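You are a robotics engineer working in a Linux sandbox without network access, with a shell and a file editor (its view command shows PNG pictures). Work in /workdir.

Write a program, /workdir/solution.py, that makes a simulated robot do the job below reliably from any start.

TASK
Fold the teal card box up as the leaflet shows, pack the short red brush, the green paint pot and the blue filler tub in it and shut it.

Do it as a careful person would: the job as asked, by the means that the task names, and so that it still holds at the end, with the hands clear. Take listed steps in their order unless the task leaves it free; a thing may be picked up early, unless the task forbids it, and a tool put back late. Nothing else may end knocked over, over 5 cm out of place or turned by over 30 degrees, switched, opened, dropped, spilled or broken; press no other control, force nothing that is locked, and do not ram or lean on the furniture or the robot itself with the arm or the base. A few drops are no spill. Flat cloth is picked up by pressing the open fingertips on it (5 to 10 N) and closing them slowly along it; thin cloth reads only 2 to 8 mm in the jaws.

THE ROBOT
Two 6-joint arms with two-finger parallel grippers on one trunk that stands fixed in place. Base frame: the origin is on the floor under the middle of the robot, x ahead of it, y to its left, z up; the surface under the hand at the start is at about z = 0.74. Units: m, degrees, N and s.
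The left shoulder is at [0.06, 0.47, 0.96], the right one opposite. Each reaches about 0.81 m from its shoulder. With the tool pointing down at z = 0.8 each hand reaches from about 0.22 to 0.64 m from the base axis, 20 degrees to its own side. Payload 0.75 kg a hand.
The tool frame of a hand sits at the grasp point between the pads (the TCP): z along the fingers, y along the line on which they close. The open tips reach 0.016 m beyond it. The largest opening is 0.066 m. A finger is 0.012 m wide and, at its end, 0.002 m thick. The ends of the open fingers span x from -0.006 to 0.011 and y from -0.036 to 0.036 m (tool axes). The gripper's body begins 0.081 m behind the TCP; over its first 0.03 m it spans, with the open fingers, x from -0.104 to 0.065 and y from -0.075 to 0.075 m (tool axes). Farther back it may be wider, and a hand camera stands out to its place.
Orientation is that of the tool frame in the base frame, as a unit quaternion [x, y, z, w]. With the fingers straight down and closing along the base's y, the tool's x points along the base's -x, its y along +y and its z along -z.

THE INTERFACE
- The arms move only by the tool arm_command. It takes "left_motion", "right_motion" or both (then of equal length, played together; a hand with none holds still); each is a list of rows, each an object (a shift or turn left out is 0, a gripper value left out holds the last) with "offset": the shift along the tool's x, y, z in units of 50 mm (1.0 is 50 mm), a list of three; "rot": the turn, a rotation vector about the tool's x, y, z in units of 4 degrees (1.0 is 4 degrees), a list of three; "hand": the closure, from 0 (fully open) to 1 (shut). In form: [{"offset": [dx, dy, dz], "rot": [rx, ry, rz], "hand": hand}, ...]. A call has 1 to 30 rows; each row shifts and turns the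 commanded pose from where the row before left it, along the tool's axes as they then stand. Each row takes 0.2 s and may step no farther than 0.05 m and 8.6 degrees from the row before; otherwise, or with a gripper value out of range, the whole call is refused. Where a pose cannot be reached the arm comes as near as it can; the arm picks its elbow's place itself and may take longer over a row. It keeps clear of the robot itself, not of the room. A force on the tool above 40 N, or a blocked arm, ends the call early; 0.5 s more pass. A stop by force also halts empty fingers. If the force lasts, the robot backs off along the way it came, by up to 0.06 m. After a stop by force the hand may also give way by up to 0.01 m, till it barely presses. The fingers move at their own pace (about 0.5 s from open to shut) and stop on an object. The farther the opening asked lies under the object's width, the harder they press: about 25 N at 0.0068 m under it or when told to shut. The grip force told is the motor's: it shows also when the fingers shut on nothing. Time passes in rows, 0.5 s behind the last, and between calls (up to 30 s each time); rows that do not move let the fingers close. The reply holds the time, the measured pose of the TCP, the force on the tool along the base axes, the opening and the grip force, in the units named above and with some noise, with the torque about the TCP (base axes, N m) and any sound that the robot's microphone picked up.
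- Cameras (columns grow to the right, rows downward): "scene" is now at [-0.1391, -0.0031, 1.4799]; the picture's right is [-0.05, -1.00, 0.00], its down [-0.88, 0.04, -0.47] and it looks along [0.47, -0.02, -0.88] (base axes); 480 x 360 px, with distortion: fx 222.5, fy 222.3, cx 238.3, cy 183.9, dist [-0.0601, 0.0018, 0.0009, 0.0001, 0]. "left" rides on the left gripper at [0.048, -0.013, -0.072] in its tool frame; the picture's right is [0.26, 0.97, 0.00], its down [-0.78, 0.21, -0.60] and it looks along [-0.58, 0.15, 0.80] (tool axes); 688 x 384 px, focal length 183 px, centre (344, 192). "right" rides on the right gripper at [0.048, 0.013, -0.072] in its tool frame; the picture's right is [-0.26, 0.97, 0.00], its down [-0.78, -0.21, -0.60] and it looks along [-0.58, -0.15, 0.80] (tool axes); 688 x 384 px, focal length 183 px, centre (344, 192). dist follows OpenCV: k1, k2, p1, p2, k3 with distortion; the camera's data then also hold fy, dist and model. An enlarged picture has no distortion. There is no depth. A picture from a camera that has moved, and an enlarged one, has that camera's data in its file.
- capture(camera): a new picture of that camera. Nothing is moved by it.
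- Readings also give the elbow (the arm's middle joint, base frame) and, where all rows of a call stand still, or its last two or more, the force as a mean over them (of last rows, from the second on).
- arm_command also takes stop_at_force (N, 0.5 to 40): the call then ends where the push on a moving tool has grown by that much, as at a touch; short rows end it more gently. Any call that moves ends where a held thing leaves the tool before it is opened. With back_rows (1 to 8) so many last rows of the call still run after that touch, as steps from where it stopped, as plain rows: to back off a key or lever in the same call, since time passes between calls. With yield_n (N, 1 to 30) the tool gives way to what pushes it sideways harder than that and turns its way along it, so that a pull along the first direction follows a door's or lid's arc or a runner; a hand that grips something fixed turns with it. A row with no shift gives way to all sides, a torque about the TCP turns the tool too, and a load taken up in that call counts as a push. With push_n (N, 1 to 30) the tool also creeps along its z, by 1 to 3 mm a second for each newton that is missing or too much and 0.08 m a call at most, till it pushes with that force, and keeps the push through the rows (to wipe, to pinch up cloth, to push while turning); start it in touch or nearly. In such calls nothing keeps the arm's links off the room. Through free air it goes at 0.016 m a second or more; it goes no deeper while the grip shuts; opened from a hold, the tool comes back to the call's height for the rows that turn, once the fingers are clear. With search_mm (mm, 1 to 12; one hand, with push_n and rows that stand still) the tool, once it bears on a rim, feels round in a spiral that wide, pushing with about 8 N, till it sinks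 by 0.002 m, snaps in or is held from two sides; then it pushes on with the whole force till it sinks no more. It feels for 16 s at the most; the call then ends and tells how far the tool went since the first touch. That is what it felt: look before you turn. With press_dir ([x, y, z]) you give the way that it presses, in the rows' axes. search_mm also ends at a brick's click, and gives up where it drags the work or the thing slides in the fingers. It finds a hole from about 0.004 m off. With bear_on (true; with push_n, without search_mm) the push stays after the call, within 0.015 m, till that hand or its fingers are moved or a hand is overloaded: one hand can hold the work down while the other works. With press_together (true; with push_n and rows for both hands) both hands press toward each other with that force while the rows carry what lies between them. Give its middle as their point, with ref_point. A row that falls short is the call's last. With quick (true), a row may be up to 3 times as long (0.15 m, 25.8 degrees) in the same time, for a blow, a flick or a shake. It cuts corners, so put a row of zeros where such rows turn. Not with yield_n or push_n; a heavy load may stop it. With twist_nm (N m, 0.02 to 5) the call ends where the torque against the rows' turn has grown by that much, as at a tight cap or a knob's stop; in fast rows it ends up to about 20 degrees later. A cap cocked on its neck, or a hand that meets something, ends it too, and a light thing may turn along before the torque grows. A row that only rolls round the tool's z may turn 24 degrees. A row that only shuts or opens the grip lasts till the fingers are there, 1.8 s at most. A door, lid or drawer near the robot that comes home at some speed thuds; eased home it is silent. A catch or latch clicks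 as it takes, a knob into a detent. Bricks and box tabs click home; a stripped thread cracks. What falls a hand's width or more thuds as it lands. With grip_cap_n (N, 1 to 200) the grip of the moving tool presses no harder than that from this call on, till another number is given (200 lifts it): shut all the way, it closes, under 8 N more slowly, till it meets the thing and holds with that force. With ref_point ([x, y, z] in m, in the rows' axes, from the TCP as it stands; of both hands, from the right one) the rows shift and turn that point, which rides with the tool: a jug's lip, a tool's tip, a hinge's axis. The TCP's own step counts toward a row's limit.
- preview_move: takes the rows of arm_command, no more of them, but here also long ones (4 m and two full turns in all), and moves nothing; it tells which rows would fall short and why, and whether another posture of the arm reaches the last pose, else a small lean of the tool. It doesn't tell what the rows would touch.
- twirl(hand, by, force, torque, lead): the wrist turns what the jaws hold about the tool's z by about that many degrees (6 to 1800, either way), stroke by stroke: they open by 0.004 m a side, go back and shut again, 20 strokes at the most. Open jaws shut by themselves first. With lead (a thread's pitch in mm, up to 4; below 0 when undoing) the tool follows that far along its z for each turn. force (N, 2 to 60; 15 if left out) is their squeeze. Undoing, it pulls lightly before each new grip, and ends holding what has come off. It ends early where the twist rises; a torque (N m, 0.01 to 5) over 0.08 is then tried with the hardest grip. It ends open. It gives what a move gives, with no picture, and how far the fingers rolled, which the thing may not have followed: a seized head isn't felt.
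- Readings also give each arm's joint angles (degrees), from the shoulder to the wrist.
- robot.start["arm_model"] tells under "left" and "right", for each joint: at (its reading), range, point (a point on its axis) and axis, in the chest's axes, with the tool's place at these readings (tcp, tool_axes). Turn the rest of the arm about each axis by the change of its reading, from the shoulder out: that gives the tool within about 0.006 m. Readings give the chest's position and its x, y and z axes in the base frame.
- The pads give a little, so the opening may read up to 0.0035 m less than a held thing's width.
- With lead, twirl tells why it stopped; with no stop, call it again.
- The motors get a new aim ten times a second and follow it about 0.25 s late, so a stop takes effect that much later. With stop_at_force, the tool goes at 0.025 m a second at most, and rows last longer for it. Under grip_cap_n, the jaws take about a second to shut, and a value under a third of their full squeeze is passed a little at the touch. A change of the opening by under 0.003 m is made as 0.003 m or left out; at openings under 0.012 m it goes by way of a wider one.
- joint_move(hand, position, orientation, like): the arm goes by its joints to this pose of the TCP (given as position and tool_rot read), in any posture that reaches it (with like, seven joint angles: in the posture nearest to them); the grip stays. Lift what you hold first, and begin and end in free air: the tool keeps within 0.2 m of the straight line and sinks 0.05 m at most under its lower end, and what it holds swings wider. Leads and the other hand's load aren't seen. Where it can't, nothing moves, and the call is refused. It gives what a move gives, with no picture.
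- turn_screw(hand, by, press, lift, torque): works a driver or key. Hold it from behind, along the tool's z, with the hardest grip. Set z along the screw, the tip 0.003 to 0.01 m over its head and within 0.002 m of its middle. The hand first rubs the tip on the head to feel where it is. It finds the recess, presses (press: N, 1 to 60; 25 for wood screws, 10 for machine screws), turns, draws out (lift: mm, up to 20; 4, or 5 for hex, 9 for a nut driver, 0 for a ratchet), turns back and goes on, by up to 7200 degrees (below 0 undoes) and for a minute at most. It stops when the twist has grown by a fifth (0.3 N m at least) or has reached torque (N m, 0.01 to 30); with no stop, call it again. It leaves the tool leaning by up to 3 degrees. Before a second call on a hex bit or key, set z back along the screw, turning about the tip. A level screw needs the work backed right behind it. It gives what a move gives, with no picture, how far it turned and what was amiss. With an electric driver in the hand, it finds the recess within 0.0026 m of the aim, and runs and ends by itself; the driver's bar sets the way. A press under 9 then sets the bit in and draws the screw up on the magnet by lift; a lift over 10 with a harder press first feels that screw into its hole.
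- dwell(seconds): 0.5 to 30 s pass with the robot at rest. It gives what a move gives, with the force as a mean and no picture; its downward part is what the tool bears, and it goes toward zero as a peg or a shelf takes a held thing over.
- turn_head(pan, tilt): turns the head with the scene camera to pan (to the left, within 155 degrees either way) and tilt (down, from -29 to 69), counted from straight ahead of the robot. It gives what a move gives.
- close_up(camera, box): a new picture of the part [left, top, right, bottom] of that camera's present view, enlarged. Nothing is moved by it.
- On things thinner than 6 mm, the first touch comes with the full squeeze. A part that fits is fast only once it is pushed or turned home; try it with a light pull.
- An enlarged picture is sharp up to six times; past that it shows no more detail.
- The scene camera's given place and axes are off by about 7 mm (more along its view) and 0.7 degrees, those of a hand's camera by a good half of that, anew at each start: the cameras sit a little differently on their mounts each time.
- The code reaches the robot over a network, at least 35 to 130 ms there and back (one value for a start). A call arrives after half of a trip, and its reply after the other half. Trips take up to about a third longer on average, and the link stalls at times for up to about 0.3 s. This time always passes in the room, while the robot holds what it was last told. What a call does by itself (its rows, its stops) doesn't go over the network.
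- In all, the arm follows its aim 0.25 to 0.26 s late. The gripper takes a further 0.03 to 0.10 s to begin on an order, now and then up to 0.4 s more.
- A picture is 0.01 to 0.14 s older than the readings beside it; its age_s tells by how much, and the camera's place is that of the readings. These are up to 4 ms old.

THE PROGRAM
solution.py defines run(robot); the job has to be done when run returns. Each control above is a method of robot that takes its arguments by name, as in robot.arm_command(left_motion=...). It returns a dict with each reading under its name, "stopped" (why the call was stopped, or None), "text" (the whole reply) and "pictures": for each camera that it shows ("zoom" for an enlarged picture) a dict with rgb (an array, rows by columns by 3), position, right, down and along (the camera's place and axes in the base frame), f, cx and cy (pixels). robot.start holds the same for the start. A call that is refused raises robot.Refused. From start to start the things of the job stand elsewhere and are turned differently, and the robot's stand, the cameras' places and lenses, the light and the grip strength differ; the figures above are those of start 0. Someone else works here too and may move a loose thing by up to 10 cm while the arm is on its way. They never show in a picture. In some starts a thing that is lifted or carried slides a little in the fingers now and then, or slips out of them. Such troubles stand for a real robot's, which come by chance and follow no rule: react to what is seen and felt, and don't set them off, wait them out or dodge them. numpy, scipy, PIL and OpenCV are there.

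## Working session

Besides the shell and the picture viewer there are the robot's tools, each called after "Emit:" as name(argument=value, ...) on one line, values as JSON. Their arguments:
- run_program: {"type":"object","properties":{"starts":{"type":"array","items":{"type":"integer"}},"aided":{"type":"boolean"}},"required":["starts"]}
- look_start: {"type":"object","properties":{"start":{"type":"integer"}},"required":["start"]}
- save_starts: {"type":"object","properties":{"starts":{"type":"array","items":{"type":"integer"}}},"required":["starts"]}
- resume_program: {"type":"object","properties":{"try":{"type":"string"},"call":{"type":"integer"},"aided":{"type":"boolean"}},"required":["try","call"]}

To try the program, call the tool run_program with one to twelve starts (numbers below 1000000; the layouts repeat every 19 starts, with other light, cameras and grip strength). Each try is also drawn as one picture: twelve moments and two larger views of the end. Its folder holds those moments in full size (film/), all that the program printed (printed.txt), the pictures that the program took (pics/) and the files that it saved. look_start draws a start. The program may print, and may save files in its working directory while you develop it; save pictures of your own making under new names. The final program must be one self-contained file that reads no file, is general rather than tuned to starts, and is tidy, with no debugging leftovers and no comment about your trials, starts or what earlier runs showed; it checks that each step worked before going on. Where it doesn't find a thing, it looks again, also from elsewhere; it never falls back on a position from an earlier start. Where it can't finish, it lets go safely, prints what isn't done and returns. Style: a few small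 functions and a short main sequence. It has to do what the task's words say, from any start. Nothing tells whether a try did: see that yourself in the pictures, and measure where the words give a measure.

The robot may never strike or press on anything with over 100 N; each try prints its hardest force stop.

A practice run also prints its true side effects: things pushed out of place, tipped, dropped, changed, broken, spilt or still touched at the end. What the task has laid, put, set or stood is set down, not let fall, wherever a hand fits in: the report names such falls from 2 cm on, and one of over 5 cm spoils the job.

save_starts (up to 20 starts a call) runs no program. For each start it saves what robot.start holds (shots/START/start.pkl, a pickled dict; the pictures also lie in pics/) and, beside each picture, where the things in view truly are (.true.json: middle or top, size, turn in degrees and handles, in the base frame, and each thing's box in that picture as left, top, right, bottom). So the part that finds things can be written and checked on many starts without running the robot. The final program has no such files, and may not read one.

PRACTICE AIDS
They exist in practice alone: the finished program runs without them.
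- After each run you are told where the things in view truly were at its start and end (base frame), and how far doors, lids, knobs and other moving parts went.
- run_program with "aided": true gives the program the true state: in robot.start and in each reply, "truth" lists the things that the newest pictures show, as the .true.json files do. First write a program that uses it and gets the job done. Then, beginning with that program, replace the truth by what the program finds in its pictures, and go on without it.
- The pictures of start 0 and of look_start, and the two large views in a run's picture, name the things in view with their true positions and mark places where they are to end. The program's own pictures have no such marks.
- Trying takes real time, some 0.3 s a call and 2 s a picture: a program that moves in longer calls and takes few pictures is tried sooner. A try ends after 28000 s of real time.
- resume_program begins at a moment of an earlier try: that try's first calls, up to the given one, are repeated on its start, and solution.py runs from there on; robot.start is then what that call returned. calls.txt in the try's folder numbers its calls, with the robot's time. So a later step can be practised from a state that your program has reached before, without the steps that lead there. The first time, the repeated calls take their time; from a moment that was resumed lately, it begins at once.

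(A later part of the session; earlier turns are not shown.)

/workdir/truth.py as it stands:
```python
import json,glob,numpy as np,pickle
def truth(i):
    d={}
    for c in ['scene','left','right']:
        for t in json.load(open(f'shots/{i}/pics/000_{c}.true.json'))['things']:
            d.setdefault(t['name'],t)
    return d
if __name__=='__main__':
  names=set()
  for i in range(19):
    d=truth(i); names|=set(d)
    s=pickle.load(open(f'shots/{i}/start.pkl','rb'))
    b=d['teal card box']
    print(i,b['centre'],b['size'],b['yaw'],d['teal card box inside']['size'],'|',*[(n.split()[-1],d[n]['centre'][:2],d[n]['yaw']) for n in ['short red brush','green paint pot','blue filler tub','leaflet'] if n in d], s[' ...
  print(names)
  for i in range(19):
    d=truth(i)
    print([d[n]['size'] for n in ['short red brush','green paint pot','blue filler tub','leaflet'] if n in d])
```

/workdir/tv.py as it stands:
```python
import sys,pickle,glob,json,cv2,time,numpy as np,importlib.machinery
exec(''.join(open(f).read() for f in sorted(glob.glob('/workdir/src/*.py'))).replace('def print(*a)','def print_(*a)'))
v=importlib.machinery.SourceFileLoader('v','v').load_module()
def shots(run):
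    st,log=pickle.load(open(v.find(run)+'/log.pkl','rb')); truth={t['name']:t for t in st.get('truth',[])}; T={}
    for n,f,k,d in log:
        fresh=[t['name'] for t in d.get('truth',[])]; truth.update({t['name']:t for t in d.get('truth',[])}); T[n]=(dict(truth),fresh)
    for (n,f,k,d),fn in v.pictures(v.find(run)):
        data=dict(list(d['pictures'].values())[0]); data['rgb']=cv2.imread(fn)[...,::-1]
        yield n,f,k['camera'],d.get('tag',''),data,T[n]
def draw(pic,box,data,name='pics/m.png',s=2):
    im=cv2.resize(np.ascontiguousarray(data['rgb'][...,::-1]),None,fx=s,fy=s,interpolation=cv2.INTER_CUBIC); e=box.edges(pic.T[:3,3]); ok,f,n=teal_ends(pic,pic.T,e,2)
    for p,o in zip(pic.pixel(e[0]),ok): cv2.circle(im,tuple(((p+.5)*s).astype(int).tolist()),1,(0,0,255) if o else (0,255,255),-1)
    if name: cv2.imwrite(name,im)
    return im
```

```bash
cd /workdir && cat src/f_ops.py
```

```text
# ---------------------------------------------------------------- hand movements

class Fork:
    """Poses of an open hand astride a crease, given by one fingertip in the crease's frame."""

    def __init__(self, box, name, camera, along=0, tilt=0, finger=1):
        self.box, self.name, self.along, self.tilt, self.finger = box, name, along, tilt, finger
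        self.outer = np.sign(self.frame[:3, 1] @ camera)

    @property
    def frame(self):
        return self.box.crease(self.name) @ pose(self.along * Y)

    def at(self, x, z, lean, gap, fx=0, fz=0):
        tip = np.array([0, self.finger * self.outer * gap / 2, 0])
        floor = (2 + (gap + 2) * (self.finger < 0)) * sin(lean) + 5 * sin(self.tilt) - 0.4
        hand = pose((x, 0, max(z, floor)), turn(Y, lean) @ turn(X, -self.outer * self.tilt)) @ aim(0, -Z, self.outer * X)
        return Step(self.frame @ hand @ pose(-tip), gap, self.frame[:3, :3] @ (fx, 0, fz), tip)

    def on_edge(self, length, angle, lean, gap, inward=0, along=0, overlap=0):
        """The fingertip at the edge of a panel bent by an angle, or past the edge by an overlap."""
        R = turn(-Y, angle)
        x, _, z = R @ (length, 0, -CARD / 2) - turn(-Y, max(angle, 90 - lean)) @ X * overlap
        fx, _, fz = R @ (-inward, 0, along)
        return self.at(x, z, lean, gap, fx, fz)

    def tip_of(self, arm):
        return apply(inv(self.frame) @ arm.T, (0, self.finger * self.outer * arm.gap / 2, 0))[::2]

    def angle_of(self, arm):
        return heading(self.tip_of(arm)) + np.degrees(CARD / 2 / np.linalg.norm(self.tip_of(arm)))


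class Holder:
    """A hand that keeps the box on the table."""

    def __init__(self, arm, T, force):
        self.arm, self.T, self.force = arm, T, force

    def step(self, share=1):
        return Step(self.T, None, -share * self.force * Z)

    def against(self, arm, steps):
        """Hold against the other hand's sideways push while it takes its steps."""
        def counter(step):
            push = -0.7 * step.force * [1, 1, 0]
            lever = (apply(step.T, step.at) - self.T[:3, 3]) * [1, 1, 0]
            return Step(self.T, None, push - self.force * Z, twist=np.cross(lever, push))
        play({arm: steps, self.arm: [counter(step) for step in steps]})


class Hands(Workplace):
    """The movements that the job is made of."""

    def hover(self, arm, T, gap):
        """Come over a pose given in the box's frame, and see that the box hasn't been moved meanwhile."""
        before = self.box.T
        arm.travel(before @ raised(T, 62 - T[2, 3]), gap)
        self.look()
        if distance(before, self.box.T) > 15:
            raise Trouble('the box has been moved')
        return self.box.T @ T

    def pin(self, arm, u, v, tilt, force=23, gap=58, swing=0):
        """Press the box down with two fingertips."""
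        hand = aim((0, 0, CARD + 5 * sin(tilt)), (0, -arm.side * sin(tilt), -cos(tilt)), arm.side * X)
        T = self.hover(arm, pose((u, v, 0), turn(Z, swing)) @ hand, gap)
        holder, above = Holder(arm, T, force), raised(T, 15)
        arm.follow([Step(P) for P in line(arm.goal, above, 15) + line(above, T, 5)]
                   + [holder.step(share) for share in np.linspace(0, 1, 5)])
        self.rep('pinned', arm, '-')  #dev
        return holder

    def haul(self, holders, to):
        """Drag the flat blank along by the fingertips that pin it."""
        paths = {}
        for holder in holders:
            poses = [P @ inv(self.box.T) @ holder.T for P in line(self.box.T, to, 10, 2)]
            pull = 0.45 * holder.force * unit(poses[-1][:3, 3] - holder.T[:3, 3])
            holder.T = poses[-1]
            paths[holder.arm] = [Step(T, None, pull - holder.force * Z) for T in poses + poses[-1:] * 2] + [holder.step()] * 2
        play(paths)
        self.box.T = to
        self.look()
        self.rep('hauled', holders[-1].arm, '-')  #dev

    def fetch(self, to):
        """Drag the blank to a station: the right hand brings it near, and it takes both to turn it."""
        yaw, holders = heading(self.box.T[:3, 0]), []
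        if abs(self.box.T[1, 3] - to[1, 3]) > 25 or not self.box.is_at(to, 90, 4):
            holders.append(self.pin(self.R, np.clip(10 - 1.2 * yaw, 10, 50), -185, 0, 15, 50, -yaw))
            nearer = on_table(to[0, 3] + max(0, -3 * (yaw + 8)), to[1, 3], yaw)
            if distance(self.box.T, nearer) > 25:
                self.haul(holders, nearer)
        holders.append(self.pin(self.L, 0, *((109, 25, 9) if holders else (10, 33, 12)), 50, -yaw))
        for _ in range(3):
            if not self.box.is_at(to, 5, 2 if len(holders) > 1 else 5):
                self.haul(holders, to)

    def grip_wall(self, arm, name, camera, inset=0, radius=26, along=0, tilt=0):
        x, _, z = turn(-Y, self.box.angle[name]) @ (radius, 0, inset)
        T = self.hover(arm, inv(self.box.T) @ Fork(self.box, name, camera, along, tilt).at(x, z, 0, 0).T, 30)
        arm.follow([Step(P) for P in line(arm.goal, T, 10)] + [Step(T, 0)] * 3)
        self.rep('gripped', arm, name)  #dev
        if arm.gap < 1 or arm.gap > 14:
            raise Trouble(f'the {name} is not between the fingers')
        return Holder(arm, T, 8)

    def grip_front(self):
        return self.grip_wall(self.L, 'front wall', -X, 3.3, 20)

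    def slide(self, grip, to):
        """Move the box by the wall that is gripped."""
        T = to @ inv(self.box.T) @ grip.T
        grip.arm.follow([grip.step(0)] + [Step(P) for P in line(grip.T, T, 12, 3)] + [Step(T)] * 2)
        grip.T, self.box.T = T, to

    def break_in(self, holder, arm, fork):
        """Lift a flat panel a little by friction: the fingertip pushes on its edge and carries it up."""
        def lifting(angle, share=1, reach=0):
            return fork.on_edge(length + reach, angle, 8, 62, push * share, min(0.5 + angle / 30, 1) * share * 250 / length)

        def caught():
            return np.linalg.norm(fork.tip_of(arm)) > length - 9
        length = extent(fork.name)
        for push in 16, 18, 20, 22:
            arm.go(fork.at(length + 8, 22, 8, 62).T)
            holder.against(arm, [fork.at(length + x, z, 8, 62, -inward, -down) for x, z, inward, down in keyed(
                (8, 18, 0, 0), (4, 8, 4, 0, 0), (1, 8, 0, 0, 1), (2, 8, 0, 0, 6), (5, 0, 0, 7, 6), (4, 0, 0, push, 4))])
            self.rep('touch', arm, fork.name)  #dev
            holder.against(arm, [lifting(angle) for angle in range(2, 22, 3)])
            self.rep(f'up {fork.angle_of(arm):.0f} {fork.tip_of(arm)}', arm, fork.name)  #dev
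            top = 20 + caught() * np.clip(23 - np.degrees((fork.tip_of(arm)[1] - 0.7) / length), 0, 12)
            if caught():
                holder.against(arm, [lifting(*key) for key in keyed((20,), (4, top), (13, top))])
            self.rep(f'held {fork.angle_of(arm):.0f} {fork.tip_of(arm)}', arm, fork.name)  #dev
            self.box.angle[fork.name] = 8 * caught()
            holder.against(arm, [lifting(top, *key) for key in keyed((0.5, 0), (2, 0, 2), (2, 0, 14))])
            self.look(20)
            self.rep('off', arm, fork.name)  #dev
            if self.box.angle[fork.name]:
                return
        raise Trouble('the fingertip slips off the edge')

    def sweep(self, holder, arm, fork, top, overlap, lean, hold):
        """Get a fingertip under a panel's edge, fold the panel over, and hold it there while the crease sets."""
        length = extent(fork.name)

        def behind(angle, along):
            return fork.on_edge(length, angle, lean, 24, 0, along, overlap)
        arm.go(fork.at(length + 8, 6, 8, 60).T, gap=60, step=8)
        holder.against(arm, [fork.at(x, 0, 8, 60, -inward, -down) for x, inward, down in
                             keyed((length + 8, 0, 1), (2, length + 7, 0, 3), (4, length - 3, 9, 2))])
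        self.rep('under', arm, fork.name)  #dev
        holder.against(arm, [fork.on_edge(length, *key) for key in keyed(
            (12, 8, 60, 11, 3, 6), (4, 30, 8, 60, 7, 4, overlap), (4, 55, 10, 50, 2, 4, overlap),
            (5, 85, 14, 36, 0, 4.5, overlap), (10, top - 4, lean, 24, 0, 6, overlap))])
        self.box.angle[fork.name] = aimed = top - 4
        self.look(20)
        self.rep(f'top {fork.angle_of(arm):.0f}/{top:.0f}', arm, fork.name)  #dev
        for _ in range(3):
            if abs(top - fork.angle_of(arm)) > 2:
                aimed += np.clip(top - fork.angle_of(arm), -8, 12)
                holder.against(arm, [behind(aimed, 6)] * 2)
                self.rep(f'top {fork.angle_of(arm):.0f}', arm, fork.name)  #dev
        self.robot.dwell(seconds=hold)
        holder.against(arm, [behind(*key) for key in keyed((top, 5), (7, 0.55 * top, 0))])
        arm.go(raised(arm.goal, 40))
        self.box.angle[fork.name] = 0.665 * (top - 11)

    def fold_ear(self, arm, name, radius, top=143):
        """Push an ear round its upright crease with one fingertip, low down so that its wall stays upright."""
        fork = Fork(self.box, PANELS[name][0], arm.side * Y, tilt=15)
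        hinge = self.box.crease(name)[:3, 3] * [1, 1, 0] + (TABLE + 11) * Z
        inward, forward = -fork.frame[:3, 0], self.box.crease(name)[:3, 0]
        hand = fork.at(0, 0, 4, 0).T[:3, :3]
        finger = np.array([(a * (5 + 0.3 * s), b * fork.outer * (2 + 0.38 * s), -s)
                           for a in (1, -1) for b in (0, 1) for s in (0, 28)]) @ hand.T

        def behind(angle, gap, clear, force):
            along, normal = forward * cos(angle) + inward * sin(angle), inward * cos(angle) - forward * sin(angle)
            tip = hinge + min(radius, radius + 0.47 * angle) * along - normal * ((finger @ normal).max() + CARD / 2 + clear)
            at = fork.outer * gap / 2 * Y
            return Step(pose(tip, hand) @ pose(-at), gap, force * normal, at)
        arm.travel(behind(-55, 62, 2, 0).T, 62)
        arm.follow([behind(*key) for key in keyed((-55, 62, 2, 0), (5, -10, 62, 0, 0.5), (6, 40, 44, 0, 1.2),
                                                  (6, 90, 30, 0, 1), (7, top, 24, 0, 1.5))])
        self.rep('top', arm, name, PANELS[name][0])  #dev
        self.robot.dwell(seconds=7)
        arm.follow([behind(*key) for key in keyed((top, 24, 0, 1), (7, 75, 24, 3, 0))])
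        arm.go(raised(arm.goal, 45))
        self.box.angle[name] = 0.665 * (top - 11)

    def slip_under(self, grip, arm, fork, length, tipping):
        """Tip the box by the wall that is gripped, and put a fingertip under the edge that rises."""
        level, steps = self.box.T, [fork.at(x, 3, 40, 62) for x in np.linspace(length + 14, length - 8, 6)]
        arm.travel(steps[0].T, 62)
        self.slide(grip, level @ tipping)
        self.rep('tipped', grip.arm, fork.name)  #dev
        arm.follow(steps)
        self.slide(grip, level)
        self.rep('under', arm, fork.name)  #dev

    def stand_up(self, holder, arm, fork, length, hold, top, rest):
        """Raise a wall by the far edge of the panels that hang on it, pushing lightly so that they stay straight."""
        rows, lift = int(length / 25) + 2, 250 / length
        holder.against(arm, [fork.on_edge(length, angle, lean, 62, *more) for angle, lean, *more in keyed(
            (700 / length, 40, 1, 0.5 * lift, 12), (rows, 25, 40, 0.7 * lift, lift, 12),
            (rows, 50, 40, 0, 0.7 * lift, 12), (rows + 3, top, 25, 0, lift, 24))])
        self.rep('stand', arm, fork.name)  #dev
        self.robot.dwell(seconds=hold)
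        holder.against(arm, [fork.on_edge(length, angle, 25, 62, 0, along, overlap) for angle, along, overlap in
                             keyed((top, lift, 24), (rows, rest, 0, 10), (3, rest, 0, -12), (2, rest + 4, 0, -25))])
        self.box.angle[fork.name] = 42

    def roll_over(self, holder, arm, fork):
        """Stand the front wall up and roll its inner wall over the ears, one finger leading and one backing the wall."""
        def rolled(wall, top, bend, radius, lean, gap, force):
            R = turn(-Y, wall + bend)
            hinge = turn(-Y, wall) @ (45.3 * X + turn(-Y, top) @ X * 6.7)
            (x, _, z), (fx, _, fz) = hinge + R @ (radius, 0, -CARD / 2 - 2 * max(sin(wall + bend), 0)), R @ Z * force
            return fork.at(x, z, lean, max(gap, (2 - x) / cos(lean)), min(fx, 0), fz)
        wall = self.box.angle['front wall']
        if self.box.angle['inner wall'] > 20:
            keys = (wall, 40, 90, 36, 40, 62, 0), (9, 90, 70, 100, 30, 20, 42, 3)
            arm.travel(rolled(*keys[0]).T, 62, height=110)
        else:
            keys = ((wall - 4, 0, 0, 40, 20, 30, 0), (4, wall + 13, 0, 0, 36, 20, 40, 0.5), (7, 90, 0, 0, 36, 20, 60, 3),
                    (7, 90, 30, 45, 34, 20, 51, 6), (6, 90, 55, 80, 24, 20, 44, 8))
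            arm.travel(fork.at(97 * cos(wall) + 16, 97 * sin(wall) - 9, 20, 30).T, 30, height=120)
        self.box.angle.update({'wall top': 80, 'inner wall': 100})
        holder.against(arm, [rolled(*key) for key in keyed(
            *keys, (5, 90, 90, 100, 12, 20, 20, 14), (8, 90, 95, 105, 12, 20, 20, 14), (6, 90, 95, 115, 33, 16, 20, 6),
            (4, 90, 95, 135, 35, 6, 20, 5), (4, 90, 95, 150, 38, 0, 20, 5))])
        self.rep(f'rolled {fork.tip_of(arm)}', arm, *FRONT)  #dev

    def click_home(self, holder, arm, fork):
        """Squeeze the inner wall against the front wall, and rock it downward until its tabs click into their slots."""
        def closing(x, z, lean, down, opening=1):
            step = fork.at(x, z, lean, (1.6 - x) * cos(lean) - (47 - z) * sin(min(lean, 0)), 0, -down)
            step.gap *= opening
            return step
        arm.clicks = 0
        holder.against(arm, [closing(*key) for key in keyed((-27, 11, 0, 3), (3, -22, 8, -5, 2), (3, -15, 6, -6, 1), (3, -7, 6, 2, 2))]
                       + [closing(-7, 6, 2, 2, 0)] * 4)
        self.rep(f'squeezed {fork.tip_of(arm)} {arm.grip}', arm, *FRONT)  #dev
        for lean, down in (-10, 12), (-14, 14), (-18, 16), (-18, 20):
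            if not arm.clicks:
                arm.follow([closing(-7, 6, *key, 0) for key in keyed((4, 4), (3, 2, down), (8, lean, down), (4, 0, 8))])
                self.rep(f'rocked {lean}', arm, *FRONT)  #dev
        gap = 30 if arm.clicks else 66
        arm.follow([fork.at(-3 - opening / 2, z, 0, opening) for z, opening in keyed((9, 9), (4, 12, gap), (5, 90, gap))])
        self.rep('out', arm, *FRONT)  #dev
        self.box.angle['front wall'] = 90 if arm.clicks else 50

    def astride(self, arm, wall, lid, reach, u, down=0, squeeze=0):
        """One fingertip on the lid, u from its middle, and the other lower down beside the wing on that side."""
        out, tilt = -arm.side, (-4 if arm.side > 0 else np.interp(wall + lid, (90, 155), (50, 38)))
        top = self.box.T @ pose((0, -86.5, CARD / 2), turn(X, 180 - wall)) @ pose(45 * Y, turn(X, -lid))
        slant, lean = turn(X, wall + lid + tilt - 180), turn(Y, out * 22)
        R = lean @ slant if arm.side > 0 else slant @ lean
        hand = pose((out * u, reach, CARD / 2 + 5 * abs(slant[1, 2])), R) @ aim(0, -Z, X) @ pose(out * 33 * Y)
        return Step(top @ hand, 66, top[:3, :3] @ (-out * squeeze, 0, -down), out * 33 * Y * np.sign(squeeze - 0.1))

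    def press_lid(self, arms, *keys):
        """Take hands astride the lid through keys of its angle, their u, their push and their squeeze."""
        play({arm: [self.astride(arm, 90, lid, 100, *more) for lid, *more in keyed(*keys)] for arm in arms})
        self.box.angle.update({'back wall': 90, 'lid': keyed(*keys)[-1][0]})
        self.rep(f'lid {keys[-1]}', arms[-1], *LID)  #dev

    def swing_lid(self, holder):
        """Stand the back wall up by the lid, and bring the lid forward until its wings are just over the sides."""
        R, wall, lid = self.R, self.box.angle['back wall'] - 12, min(self.box.angle['lid'], 34)
        steps = [self.astride(R, *key) for key in keyed(
            (wall, lid, 190, 52, 0), (3, wall, lid, 150, 52, 0), (5, max(60, wall), lid, 145, 52, 0.5),
            (6, 90, lid, 130, 52, 1.5), (7, 90, 34, 100, 52, 2.5))]
        R.travel(steps[0].T, 66, height=150)
        holder.against(R, steps)
        holder.arm.withdraw()
        self.box.angle.update({'back wall': 90, 'lid': 35})
        self.rep('swung', R, *LID)  #dev

    def tuck_wings(self):
        """Squeeze the wings together with both hands, and lower the lid until they are between the sides."""
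        L, R = self.L, self.R
        L.go(pose((0, 90, 20)) @ L.goal)
        self.look(20)
        ready = self.astride(L, 90, 31, 100, 54).T
        L.travel(pose((0, 160, 60)) @ ready, 66, height=200)
        L.go(pose((0, -5, 60)) @ ready, ready)
        self.press_lid((L, R), (34, 53, 1, 0), (2, 35, 44, 1, 0), (8, 38, 18, 1, 11), (1, 38, 18, 1, 11))
        span = (apply(R.T, 33 * Y) - apply(L.T, -33 * Y)) @ self.box.T[:3, 0]
        print('span', span)  #dev
        if span > 163:
            raise Trouble('the wings have not gone in')
        self.box.angle.update({'far wing': 112, 'near wing': 112})
        self.look(30)
        self.press_lid((L, R), (38, 18, 1, 11), (6, 62, 18, 2, 9), (1, 62, 18, 2, 9), (4, 64, 36, 2, 0))
        L.go(pose((-10, 0, 70)) @ L.goal, pose((-10, 160, 90)) @ L.goal)
        self.box.angle.update({'far wing': 88, 'near wing': 88})
        pic = self.look(40)
        for wing in 'far wing', 'near wing':
            measure(pic, self.box, wing, range(0, 76, 5), 400)
            if self.box.angle[wing] < 80:
                raise Trouble(f'the {wing} is outside')

    def tuck_flap(self):
        """Push the flap back with the left fingertips while the right hand presses the lid home."""
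        def prongs(v, z, push=0):
            return Step(self.box.T @ aim((0, v, z), (0, -sin(40), -cos(40)), -X), 50, -push * self.box.T[:3, 1])
        L, R = self.L, self.R
        L.travel(prongs(135, 62).T, 50, height=110)
        self.press_lid([R], (self.box.angle['lid'], 36, 2), (3, 73, 36, 3))
        self.look(30)
        L.follow([prongs(*key) for key in keyed((125, 60, 0), (3, 92, 59, 0), (4, 78.5, 59, 1.5))])
        self.rep('prongs', L, *LID)  #dev
        self.snap('prongs', (0, 50, 50), 40)  #dev
        self.press_lid([R], (73, 36, 3), (4, 80, 36, 4))
        L.follow([prongs(*key) for key in keyed((78.5, 59), (2, 92, 63), (3, 140, 75))])
        self.press_lid([R], (80, 36, 4), (4, 90, 36, 4))
        self.robot.dwell(seconds=8)
        self.press_lid([R], (90, 36, 4), (3, 90, 38, 0), (4, 82, 42, 0))
        R.go(pose((-30, -50, 60)) @ R.goal)
        self.box.angle.update({'lid': 91, 'flap': 90})

    def grasp(self, thing, farthest):
        """A thing's pose, turned as the left hand best takes it, and how far that hand leans to keep its wrist near."""
        walls = apply(self.box.T, rim(PANELS['base'][3])[:, :3])[:, :2]
        near = [(other.spine(other.T), other.width / 2) for other in self.things if other is not thing] + [(walls, 5)]

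        def cost(choice):
            T, nod = choice
            room = min(np.linalg.norm(thing.low_parts(T, nod) - points, axis=-1).min() - radius for points, radius in near)
            return 5 * self.L.overreach(T @ thing.hold(nod)) - min(room, 22) + abs(heading(T[:3, 0])) / 20 + nod / 3
        yaws = [(heading(thing.T[:3, 0]) + 110) % 180 - 110] if thing.long else range(-100, 61, 20)
        nods = np.interp(max(thing.T[0, 3], farthest), (380, 480), (0, 20)), 28, 38
        return min([(on_table(*thing.T[:2, 3], yaw), nod) for yaw in yaws for nod in nods], key=cost)

    def reach_for(self, thing, farthest):
        """Bring the open left hand over a thing, following it if it has been moved."""
        confirmed = False
        for _ in range(6):
            T, nod = self.grasp(thing, farthest)
            self.L.travel(raised(T @ pose(-1.5 * nod * thing.long * X) @ thing.hold(nod), 55), 66)
            seen = thing.find(self.L.picture(), T[:2, 3], 170)
            print('hand sees', thing.name, None if seen is None else difference(thing.T, seen)[[0, 1, 5]], 'yaw', heading(T[:3, 0]), 'nod', nod)  #dev
            if seen is not None:
                swung, thing.T = (heading(seen[:3, 0]) - heading(T[:3, 0]) + 90) % 180 - 90, seen
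                if distance(T, seen) < 15 and abs(swung * thing.long) < 15:
                    return pose(seen[:3, 3], turn(Z, swung * thing.long) @ T[:3, :3]), nod
            elif confirmed:
                return T, nod
            else:
                self.clear_hands()
                self.find(thing)
                confirmed = distance(T, thing.T) < 8
        raise Trouble(f'the {thing.name} does not stay put')

    def carry(self, thing, T, nod, to):
        """Pick a thing up, take it along just over what is in between, and set it down."""
        def holding():
            return thing.width - 12 < L.gap < thing.width + 3
        L, start, end, box = self.L, T @ thing.hold(nod), to @ thing.hold(nod), self.box.T
        into_box = to[2, 3] > TABLE + 1
        height = 51 if into_box else 42
        L.go(raised(start, 45), start, gap=thing.opening, step=12)
        L.follow([Step(start, 0)] * 4)
        self.rep('grip', L, '-')  #dev
        try:
            if holding():
                L.go(raised(start, height), raised(end, height), step=20)
            if holding() and into_box:
                self.look()
                L.go(raised(self.box.T @ inv(box) @ end, height))
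        finally:
            if holding():
                spot = raised(L.goal, end[2, 3] - L.goal[2, 3])
                L.follow([Step(P) for P in line(L.goal, raised(spot, 8), 15) + line(raised(spot, 8), spot, 3)])
            thing.set_down = holding()
            self.rep('down', L, '-')  #dev
            L.follow([Step(L.goal, thing.width + 14)] * 3 + [Step(raised(L.goal, h)) for h in (5, 15, 35, 55)])


FRONT = ('front wall', 'wall top', 'inner wall', 'far front ear', 'near front ear', 'far side', 'near side')  #dev
LID = ('back wall', 'lid', 'flap', 'far wing', 'near wing')  #dev
```

```bash
cd /workdir && cat src/g_job.py src/x_dev.py; cat t2.py
```

```text
# ---------------------------------------------------------------- the job

# Where the box stands for a step: the least x, the least distance from the table's near edge, y and yaw.
STATIONS = {'far side': (322, 85, -70, -5), 'near side': (394, 148, -70, -5), 'front': (355, 90, -25, -5),
            'back': (362, 90, 10, 0), 'far wing': (330, 85, 85, 0), 'near wing': (381, 135, 95, 0),
            'flap': (381, 135, 95, 0), 'packing': (345, 88, 10, 0), 'lid': (335, 88, -10, -14)}

# How a panel is folded up from the table: the left hand's pin, the right hand's fork and sweep, the angle
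# at which the panel is to rest, and the least that will do.
FOLDS = {'far side': ((-15, -5, 33), (-Y, -60, 16), (12, 20, 10), 88, 82),
         'near side': ((25, 55, 33), (-Y, 0, 8), (12, 20, 10), 88, 82),
         'far wing': ((0, -198, 31), (-Y, -50, 16), (10, 14, 4), 62, 45),
         'near wing': ((10, -196, 31), (-Y, 50, 8), (10, 14, 4), 62, 45),
         'flap': ((13, -178, 30), (-X, 0, 0), (10, 20, 10), 86, 72)}

# Postures over the blank in which the hands' cameras are used: u, v, height, lean, nod and yaw.
VIEWS = [(0, 30, 70, 25, 10, 0), (0, 50, 90, 20, 10, -70), (0, 30, 60, 0, 0, 0), (40, 30, 90, 20, 0, 70), (0, 20, 90, 10, -20, 0)]


class Job(Hands):
    def station(self, name):
        """Where a step is done; a near panel that is to be lifted ends either well on the table or well past its edge."""
        least, margin, y, yaw = STATIONS[name]
        overhangs = margin > 100 and least < self.near + margin - 32
        return on_table(least if overhangs else max(least, self.near + margin), y, yaw)

    def bring(self, name):
        """Move the box to a station, by a wall if it has one."""
        to = self.station(name)
        self.look()
        if self.box.is_at(to, 12, 4) and self.box.T[0, 3] > to[0, 3] - 7:
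            return
        if self.box.angle['front wall'] > 80:
            self.slide(self.grip_front(), to)
        elif self.box.angle['near side'] > 80:
            self.slide(self.grip_wall(self.R, 'near side', -Y), to)
        else:
            self.fetch(to)
        self.clear_hands()
        self.look()
        if not self.box.is_at(to, 25, 8):
            raise Trouble('the box has not come along')

    def in_the_way(self, thing, T, margin=0):
        """Whether a thing stands where the box comes to be, or the hand that works at its front."""
        (x, y), radius = thing.spine(T).T, thing.width / 2 + margin
        in_lane = abs(x - self.station('front')[0, 3] - 12) < 30 + radius
        return (y - radius < 196 + 1.3 * thing.height * in_lane).any()

    def parking(self, thing, slot, nod):
        """The free place out of the way that is nearest to a slot."""
        def free(T):
            spine, radius, others = thing.spine(T), thing.width / 2, [other for other in self.things if other is not thing]
            gaps = [(spine[:, None] - other.spine(other.T)) / (radius + other.width / 2 + np.array([8, 26])) for other in others]
            gaps += [(spine - other.low_parts(other.T)) / (radius + 18) for other in others if other.long]
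            return (spine[0, 0] - radius > self.near + 12 and T[1, 3] + radius < self.left - 12
                    and min(np.linalg.norm(gap, axis=-1).min() for gap in gaps) > 1 and not self.in_the_way(thing, T, 6))
        places = [on_table(x, y) for x in np.arange(max(274, 258 + 1.5 * nod), self.near + 260, 6) for y in range(200, 440, 6)]
        for T in sorted(places, key=lambda T: distance(T, slot)):
            if free(T):
                return T
        raise Trouble(f'there is no room for the {thing.name}')

    def park(self, thing):
        def act():
            slot = on_table(self.station('front')[0, 3] + 12 + 2.55 * thing.place[0], min(self.left - 40, 265))
            T, nod = self.reach_for(thing, slot[0, 3])
            self.carry(thing, T, nod, self.parking(thing, slot, nod))

        def done():
            self.find(*self.things)
            return not self.in_the_way(thing, thing.T)
        self.ensure(f'putting the {thing.name} aside', act, done)

    def prepare(self, station):
        """Put aside what is in the way, and bring the box to a station."""
        self.find(*self.things)
        for _ in range(6):
            blocking = [thing for thing in self.things if self.in_the_way(thing, thing.T)]
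            if blocking:
                self.park(max(blocking, key=lambda thing: (max(thing.T[1, 3], 150), -thing.place[0])))
        self.bring(station)

    def get_ready(self):
        def again():
            self.prepare('far side')
            self.calibrate(VIEWS[1:])
        self.get_bearings()
        self.ensure('locating the hands', lambda: self.calibrate(VIEWS[:2]), lambda: self.L.views and self.R.views)
        self.ensure('laying the blank ready', again, lambda: min(len(self.L.views), len(self.R.views)) >= 4)

    def fold(self, name):
        """Fold a panel up from the table."""
        pin, (camera, along, tilt), sweep, wanted, least = FOLDS[name]
        top = wanted / 0.665 + 11

        def act():
            nonlocal top
            self.prepare(name)
            holder, fork = self.pin(self.L, *pin), Fork(self.box, name, camera, along, min(tilt, 8))
            self.R.travel(fork.at(extent(name) + 8, 25, 8, 62).T, 62)
            if self.box.angle[name] < 6:
                self.break_in(holder, self.R, fork)
            elif self.box.angle[name] > wanted - 25:
                top = min(top + (wanted - self.box.angle[name]) / 0.665, 162)
            fork.tilt = tilt
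            self.sweep(holder, self.R, fork, top, *sweep)

        def done():
            if 'wing' not in name:
                return self.inspect(*family(name)) >= least
            self.look()
            self.R.travel(Fork(self.box, name, camera, 0, 10).at(45, 70, 0, 66).T, 66)
            measure(self.R.picture(), self.box, name, range(0, 91, 3), 0)
            self.measured([name])  #dev
            self.clear_hands()
            return self.box.angle[name] >= least
        self.ensure(f'folding the {name} up', act, done)

    def fold_ears(self, end):
        ears = [f'{where} {end} ear' for where in (FAR, NEAR)]

        def unfolded():
            return [ear for ear in ears if self.box.angle[ear] < 72]

        def act():
            self.prepare(end)
            if end == 'front':
                self.pin(self.R, 0, -66, 28, 20, 40)
            else:
                self.L.follow([self.grip_front().step()])
            for ear in unfolded():
                self.look(20)
                self.fold_ear(*((self.L, ear, 46) if end == 'front' else (self.R, ear, 40)))

        def done():
            self.inspect(*ears)
            return not unfolded()
        self.ensure(f'folding the {end} ears in', act, done)

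    def fold_front(self):
        def lift():
            self.prepare('front')
            fork = Fork(self.box, 'front wall', -X)
            self.L.travel(fork.at(111, 40, 40, 62).T, 62)
            self.slip_under(self.grip_wall(self.R, 'near side', -Y), self.L, fork, 97, about((100, 0, 0), Y, 9))
            self.R.withdraw()
            self.stand_up(self.pin(self.R, 0, -66, 28, 20, 40), self.L, fork, 97, 3, 90, 38)

        def roll():
            self.prepare('front')
            holder, fork = self.pin(self.R, 0, -66, 28, 20, 40), Fork(self.box, 'front wall', -X, finger=-1)
            self.roll_over(holder, self.L, fork)
            self.click_home(holder, self.L, fork)
        self.ensure('raising the front wall', lift, lambda: self.inspect('front wall') >= 25)
        self.ensure('rolling the front wall over the ears', roll, lambda: self.inspect('front wall') >= 82)

    def raise_back(self):
        def act():
            self.prepare('packing')
            grip, fork = self.grip_front(), Fork(self.box, 'back wall', -X)
            self.slip_under(grip, self.R, fork, 210, about((0, 88, 0), -X, 4.5))
            self.stand_up(grip, self.R, fork, 210, 8, 98, 55)
        self.ensure('raising the back wall', act, lambda: self.inspect('back wall') >= 30)

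    def pack(self, thing):
        def place():
            return self.box.T @ pose((*thing.place, CARD))

        def act():
            self.bring('packing')
            self.find(*self.things)
            self.carry(thing, *self.reach_for(thing, 0), place())

        def done():
            self.look()
            self.find(thing)
            return thing.set_down and distance(thing.T, place()) < 14
        thing.set_down = False
        self.ensure(f'packing the {thing.name}', act, done)

    def shut(self):
        def act():
            if self.box.angle['lid'] < 55:
                grip = self.grip_wall(self.L, 'far side', -Y, 0, 30, 46, -30)
                self.slide(grip, self.station('lid'))
                self.look(30)
                self.swing_lid(grip)
                self.tuck_wings()
            else:
                self.R.travel(self.astride(self.R, 90, self.box.angle['lid'] - 10, 100, 36).T, 66, height=150)
            self.tuck_flap()

        def done():
            self.robot.dwell(seconds=10)
            self.inspect('lid', 'back wall', 'lid')
            return self.box.angle['back wall'] + self.box.angle['lid'] >= 176
        self.ensure('shutting the lid', act, done, 3)


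def work(job):
    job.get_ready()
    job.fold('far side')
    job.fold('near side')
    job.fold_ears('front')
    job.fold_front()
    job.fold_ears('back')
    for name in 'far wing', 'near wing', 'flap':
        job.fold(name)
    job.raise_back()
    for thing in job.things:
        job.pack(thing)
    job.shut()


def run(robot):
    try:
        work(Job(robot))
    except (Trouble, robot.Refused) as trouble:
        print(f'Not done: {trouble}, and all that comes after it.')
# ================= dev helpers
import pickle, base64, zlib
np.set_printoptions(precision=1,suppress=True,linewidth=200)
OUT=[]
def print(*a): OUT.append(' '.join(f'{x:.1f}' if isinstance(x,float) else str(x) for x in a)+'\n')
class Rec:
    def __init__(s,robot): s.r=robot; s.start=robot.start; s.Refused=robot.Refused; s.log=[]; s.truth={t['name']:t for t in robot.start.get('truth',[])}; s.fresh=list(s.truth); s.n=0; s.tag=''; s.time=0
    def __getattr__(s,f):
        def g(**k):
            r=getattr(s.r,f)(**k); s.n+=1; s.time=r.get('time_s',s.time)
            if r.get('truth'): s.truth.update({t['name']:t for t in r['truth']}); s.fresh=[t['name'] for t in r['truth']]
            d={a:b for a,b in r.items() if a!='pictures'}; d['pictures']={c:{a:b for a,b in p.items() if a!='rgb'} for c,p in r.get('pictures',{}).items()}; d['tag']=s.tag
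            s.log.append((s.n,f,k,d))
            if r.get('stopped'): print('STOPPED',s.n,r['stopped'])
            extra=[l for l in r.get('text','').split('\n') if l and not l.startswith(('left_','right_','time_s','chest','head pan')) and 'joints allow' not in l and 'stops so far' not in l]
            if extra and f not in('capture','close_up'): print('TEXT',s.n,' '.join(extra)[:300])
            return r
        return g
TRUE={n:'teal card box '+n.replace('far','left').replace('near','right').replace('wing','lid wing').replace('flap','lid flap') for n in list(PANELS)[1:]}
SHORT=dict(zip(list(PANELS)[1:],'F T I B L FL fS fF fB fW nS nF nB nW'.split()))
MARKS={'side':((86.5,0),(109.1,0)),'front ear':((109.8,83.4),(109,112)),'back ear':((109.8,-83),(109,-108.5)),'wing':((81.8,-213.3),(99.3,-216)),'front wall':((0,86.6),(0,109.5)),'wall top':((0,131.8),(0,135.3)),'inner wall':((0,138.5),(0,160.7)),'back wall':((0,-86.5),(0,-109.1)),'lid':((0,-131.4),(0,-213))}
def true_box(truth,fresh=None,flat=True):
    b=Box(np.eye(4)); P=[[0,0,1.4]]; Q=[truth['teal card box']['centre']]
    for n,t in TRUE.items():
        if t in truth: b.angle[n]=truth[t]['now']
    if fresh and TRUE['back wall'] not in fresh and TRUE['lid'] in fresh:
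        t=truth['teal card box']; p=apply(inv(on_table(*np.array(t['centre'][:2])*1000,t['yaw']+180)),np.array(truth[TRUE['lid']]['centre'])*1000); b.angle['back wall']=heading((-86.5-p[1],p[2]-1.4))-0.65*b.angle['lid']
    for n,t in TRUE.items():
        m=MARKS.get(n.replace('far ','').replace('near ',''))
        if m and t in (fresh or truth) and ('wing' not in n or b.angle['back wall']<1) and all(TRUE[p] in (fresh or truth) for p in [PANELS[n][0]] if p!='base'):
            for (u,v),key in zip(m,('pivot','centre')): P.append(apply(b.panel(n),(u*(-1 if 'near' in n else 1),v,1.4))); Q.append(truth[t][key])
    P,Q=np.array(P),np.array(Q)*1000
    if len(P)<4:
        t=truth['teal card box']; b.T=on_table(Q[0,0],Q[0,1],t['yaw']+180); return b
    U,_,V=np.linalg.svd((Q-Q.mean(0)).T@(P-P.mean(0))); R=U@np.diag([1,1,np.linalg.det(U@V)])@V
    b.T=pose(Q.mean(0)-R@P.mean(0),R)
    if flat: b.T=on_table(b.T[0,3],b.T[1,3],heading(R[:,0]))
    return b
def est_force(a):
    qc=a.solve(a.command,a.q)[0]; sag,play=a.slack(a.q); F,p,ax=a.chain(a.q); w=1/(play*STIFFNESS)
    return np.linalg.lstsq(np.cross(ax,F[:3,3]-p)/1000*w[:,None],STIFFNESS*(qc+sag-a.q-play*a.lead)*w,rcond=None)[0]
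ITEM={'red brush':'short red brush','blue tub':'blue filler tub','green pot':'green paint pot'}
class Halt(Exception): pass
class Dev(Job):
    def __init__(s,robot):
        rec=Rec(robot); s.skip=s.count=s.depth=0; s.gauge=None
        if RESUME:
            st=pickle.loads(zlib.decompress(base64.b64decode(RESUME))); rec.n=st['n']; rec.truth={**st['truth'],**rec.truth}
            def make(C,d): o=C.__new__(C); o.__dict__.update(d); return o
            s.__dict__.update(st['job']); s.robot=rec; s.L,s.R=(make(Arm,{**st[k],'robot':rec}) for k in 'LR'); s.box=make(Box,st['box']); s.wide=make(Picture,{**st['wide'],'teal':np.zeros((360,480))})
            s.things=things()
            for t,d in zip(s.things,st['things']): t.__dict__.update(d)
            s.skip=st['count']
            for a in s.L,s.R:
                was=a.told; a.read(robot.start)
                if distance(was,a.told)>3: print('DIVERGED',a.name); a.aimed=a.q; a.lose_command()
        else: Job.__init__(s,rec)
    def get_bearings(s):
        if not s.skip: Job.get_bearings(s); s.gauge=None
    def ensure(s,what,act,done,tries=5):
        if s.depth==0:
            s.count+=1
            if s.count<=s.skip: return
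            if s.count>STOP: raise Halt
        print('  '*s.depth+'==',s.count,what,'t',s.robot.time); s.depth+=1; s.robot.tag=f'{s.count}'
        try: Job.ensure(s,what,act,done,min(tries,TRIES))
        finally: s.depth-=1
        if s.depth==0: s.mark()
    def mark(s):
        s.robot.dwell(seconds=0.5)
        st=dict(n=s.robot.n,truth=s.robot.truth,count=s.count,job={k:getattr(s,k) for k in ('correction','near','left','gauge')},box=s.box.__dict__,things=[dict(T=t.T,set_down=t.set_down) for t in s.things],wide={k:getattr(s.wide,k) for k in ('T','f','c','k')},**{k:{x:y for x,y in a.__dict__.items() if x!='robot'} for a,k in ((s.L,'L'),(s.R,'R'))})
        pickle.dump(st,open(f'ck_{s.count}.pkl','wb'))
    def true(s,flat=True): return true_box(s.robot.truth,s.robot.fresh,flat) if 'teal card box' in s.robot.truth else None
    def seen(s,before):
        b=s.true()
        if b is None: return
        if s.gauge is None: s.gauge=b.T@inv(s.box.T)
        d=difference(b.T,s.gauge@s.box.T)[[0,1,5]]
        if abs(d).max()>5.5 or distance(before,s.box.T)>15: print(f'[{s.robot.n}] look err',d,'moved',difference(before,s.box.T)[[0,1,5]])
    def measured(s,names):
        b=s.true(); print(f'[{s.robot.n}] measured',' '.join(f"{SHORT[n]}={s.box.angle[n]:.0f}"+(f"({b.angle[n]:.0f})" if b else '') for n in dict.fromkeys(names)),'at',s.box.T[:2,3],heading(s.box.T[:3,0]))
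    def found(s,t):
        q=s.robot.truth.get(ITEM[t.name])
        if q and s.gauge is not None:
            d=(s.gauge@t.T)[:2,3]-np.array(q['centre'][:2])*1000
            if abs(d).max()>9: print(f'[{s.robot.n}] find err',t.name,d)
    def state(s,*ks):
        b=s.true(False)
        if b is None: return ''
        return f"box {b.T[:3,3]-[0,0,TABLE]} {rotvec(b.T[:3,:3])} "+' '.join(f"{SHORT[n]}={a:.0f}"+('' if TRUE[n] in s.robot.fresh else '?') for n,a in b.angle.items() if (n in ks if ks else abs(a)>1))
    def rep(s,tag,a,*ks): print(f'[{s.robot.n}] .',tag,s.state(*ks),'| gap',a.gap,'err',s.box.T[:3,:3].T@difference(a.goal,a.T)[:3],'F',(s.box.T[:3,:3].T@est_force(a)).round())
    def snap(s,tag,P=(0,0,20),w=50):
        if not SNAPS: return
        old,s.robot.tag=s.robot.tag,tag; u,v=s.wide.pixel(apply(s.box.T,P))
        s.robot.close_up(camera='scene',box=[int(u-w),int(v-w*.75),int(u+w),int(v+w*.75)]); s.robot.tag=old
SNAPS=True; TRIES=3
def run(robot):
    d=Dev(robot)
    try: work(d); print('ALL DONE',d.state())
    except Halt: pass
    except Exception:
        import traceback; print(traceback.format_exc()[-900:])
    finally:
        print('end t',d.robot.time,'calls',d.robot.n)
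        pickle.dump((d.robot.start,d.robot.log),open('log.pkl','wb'))
        open('out.txt','w').write(''.join(OUT))
exec(open('tv.py').read())
import os
b=things()[0]; res=[]
def test(tag,pic,q):
    c=np.array(q['centre'][:2])*1000; T=b.find(pic,c,120)
    if T is None: return
    H=T@pose(-27*X); F=H@pose(R=turn(Z,180)); s=b.ferrule(pic,H)-b.ferrule(pic,F)
    res.append((s*(1 if np.linalg.norm(T[:2,3]-c)<25 else -1),tag))
for run in sorted(glob.glob('runs/04[5-9]*')+glob.glob('runs/05[0578]*')):
    run=run[5:]
    if not os.path.exists(f'runs/{run}/log.pkl'): continue
    last=None
    for n,f,cam,tag,data,(truth,fresh) in shots(run):
        q=truth.get('short red brush')
        if q and 'short red brush' in fresh and cam!='right':
            pic=Picture(data); p=pic.pixel(np.array(q['centre'])*1000)
            key=(cam,tuple(np.round(p/15)),[tuple(truth[k]['centre']) for k in ITEM.values() if k in truth])
            if pic.inside(p,30) and key!=last: test(f'{run}:{n}{cam[0]}',pic,q); last=key
res.sort(); print(len(res),[(round(float(a),2),t) for a,t in res[:14]], np.median([r[0] for r in res]))
```

```bash
cd /workdir && sed -i "s/res.sort(); print.*/res.sort(); print(len(res),[(round(float(a),2),t) for a,t in res if a<0.5 and not t.startswith('046')], [t for a,t in res if t.startswith('046') and a<0][:30], np.median([r[0] for r in res]))/" t2.py && ./mk 99 && (python3 t2.py & ./dry.py 17 | tail -15; wait)
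```

```text
215 [(-2.43, '055_start6:417s'), (-1.39, '058_start3:28l'), (0.04, '058_start3:5s'), (0.31, '058_start17:74l'), (0.31, '058_start1:74l'), (0.34, '047_start0:5s'), (0.35, '050_start0:5s'), (0.35, '058_start9:5s'), (0.39, '058_start3:84l')] ['046_start6:51l', '046_start6:143l', '046_start6:163l', '046_start6:265l', '046_start6:88l', '046_start6:132l', '046_start6:190l', '046_start6:39l', '046_start6:112l', '046_start6:224l', '046_start6:169l', '046_start6:43l', '046_start6:285l', '046_start6:159l', '046_start6:245l', '046_start6:67l', '046_start6:230l', '046_start6:179l', '046_start6:139l', '046_start6:210l', '046_start6:118l', '046_start6:77l', '046_start6:122l', '046_start6:271l', '046_start6:98l', '046_start6:128l', '046_start6:183l', '046_start6:251l', '046_start6:173l', '046_start6:108l'] 1.2973938807845116
         ~~~~~~^^^
  File "/workdir/solution.py", line 1401, in work
    job.fold_front()
    ~~~~~~~~~~~~~~^^
  File "/workdir/solution.py", line 1351, in fold_front
    self.ensure('rolling the front wall over the ears', roll, lambda: self.inspect('front wall') >= 82)
    ~~~~~~~~~~~^^^^^^^^^^^^^^^^^^^^^^^^^^^^^^^^^^^^^^^^^^^^^^^^^^^^^^^^^^^^^^^^^^^^^^^^^^^^^^^^^^^^^^^^
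  File "/workdir/solution.py", line 1481, in ensure
    try: Job.ensure(s,what,act,done,min(tries,TRIES))
         ~~~~~~~~~~^^^^^^^^^^^^^^^^^^^^^^^^^^^^^^^^^^
  File "/workdir/solution.py", line 726, in ensure
    raise Trouble(what)
solution.Trouble: rolling the front wall over the ears

 time 501
```

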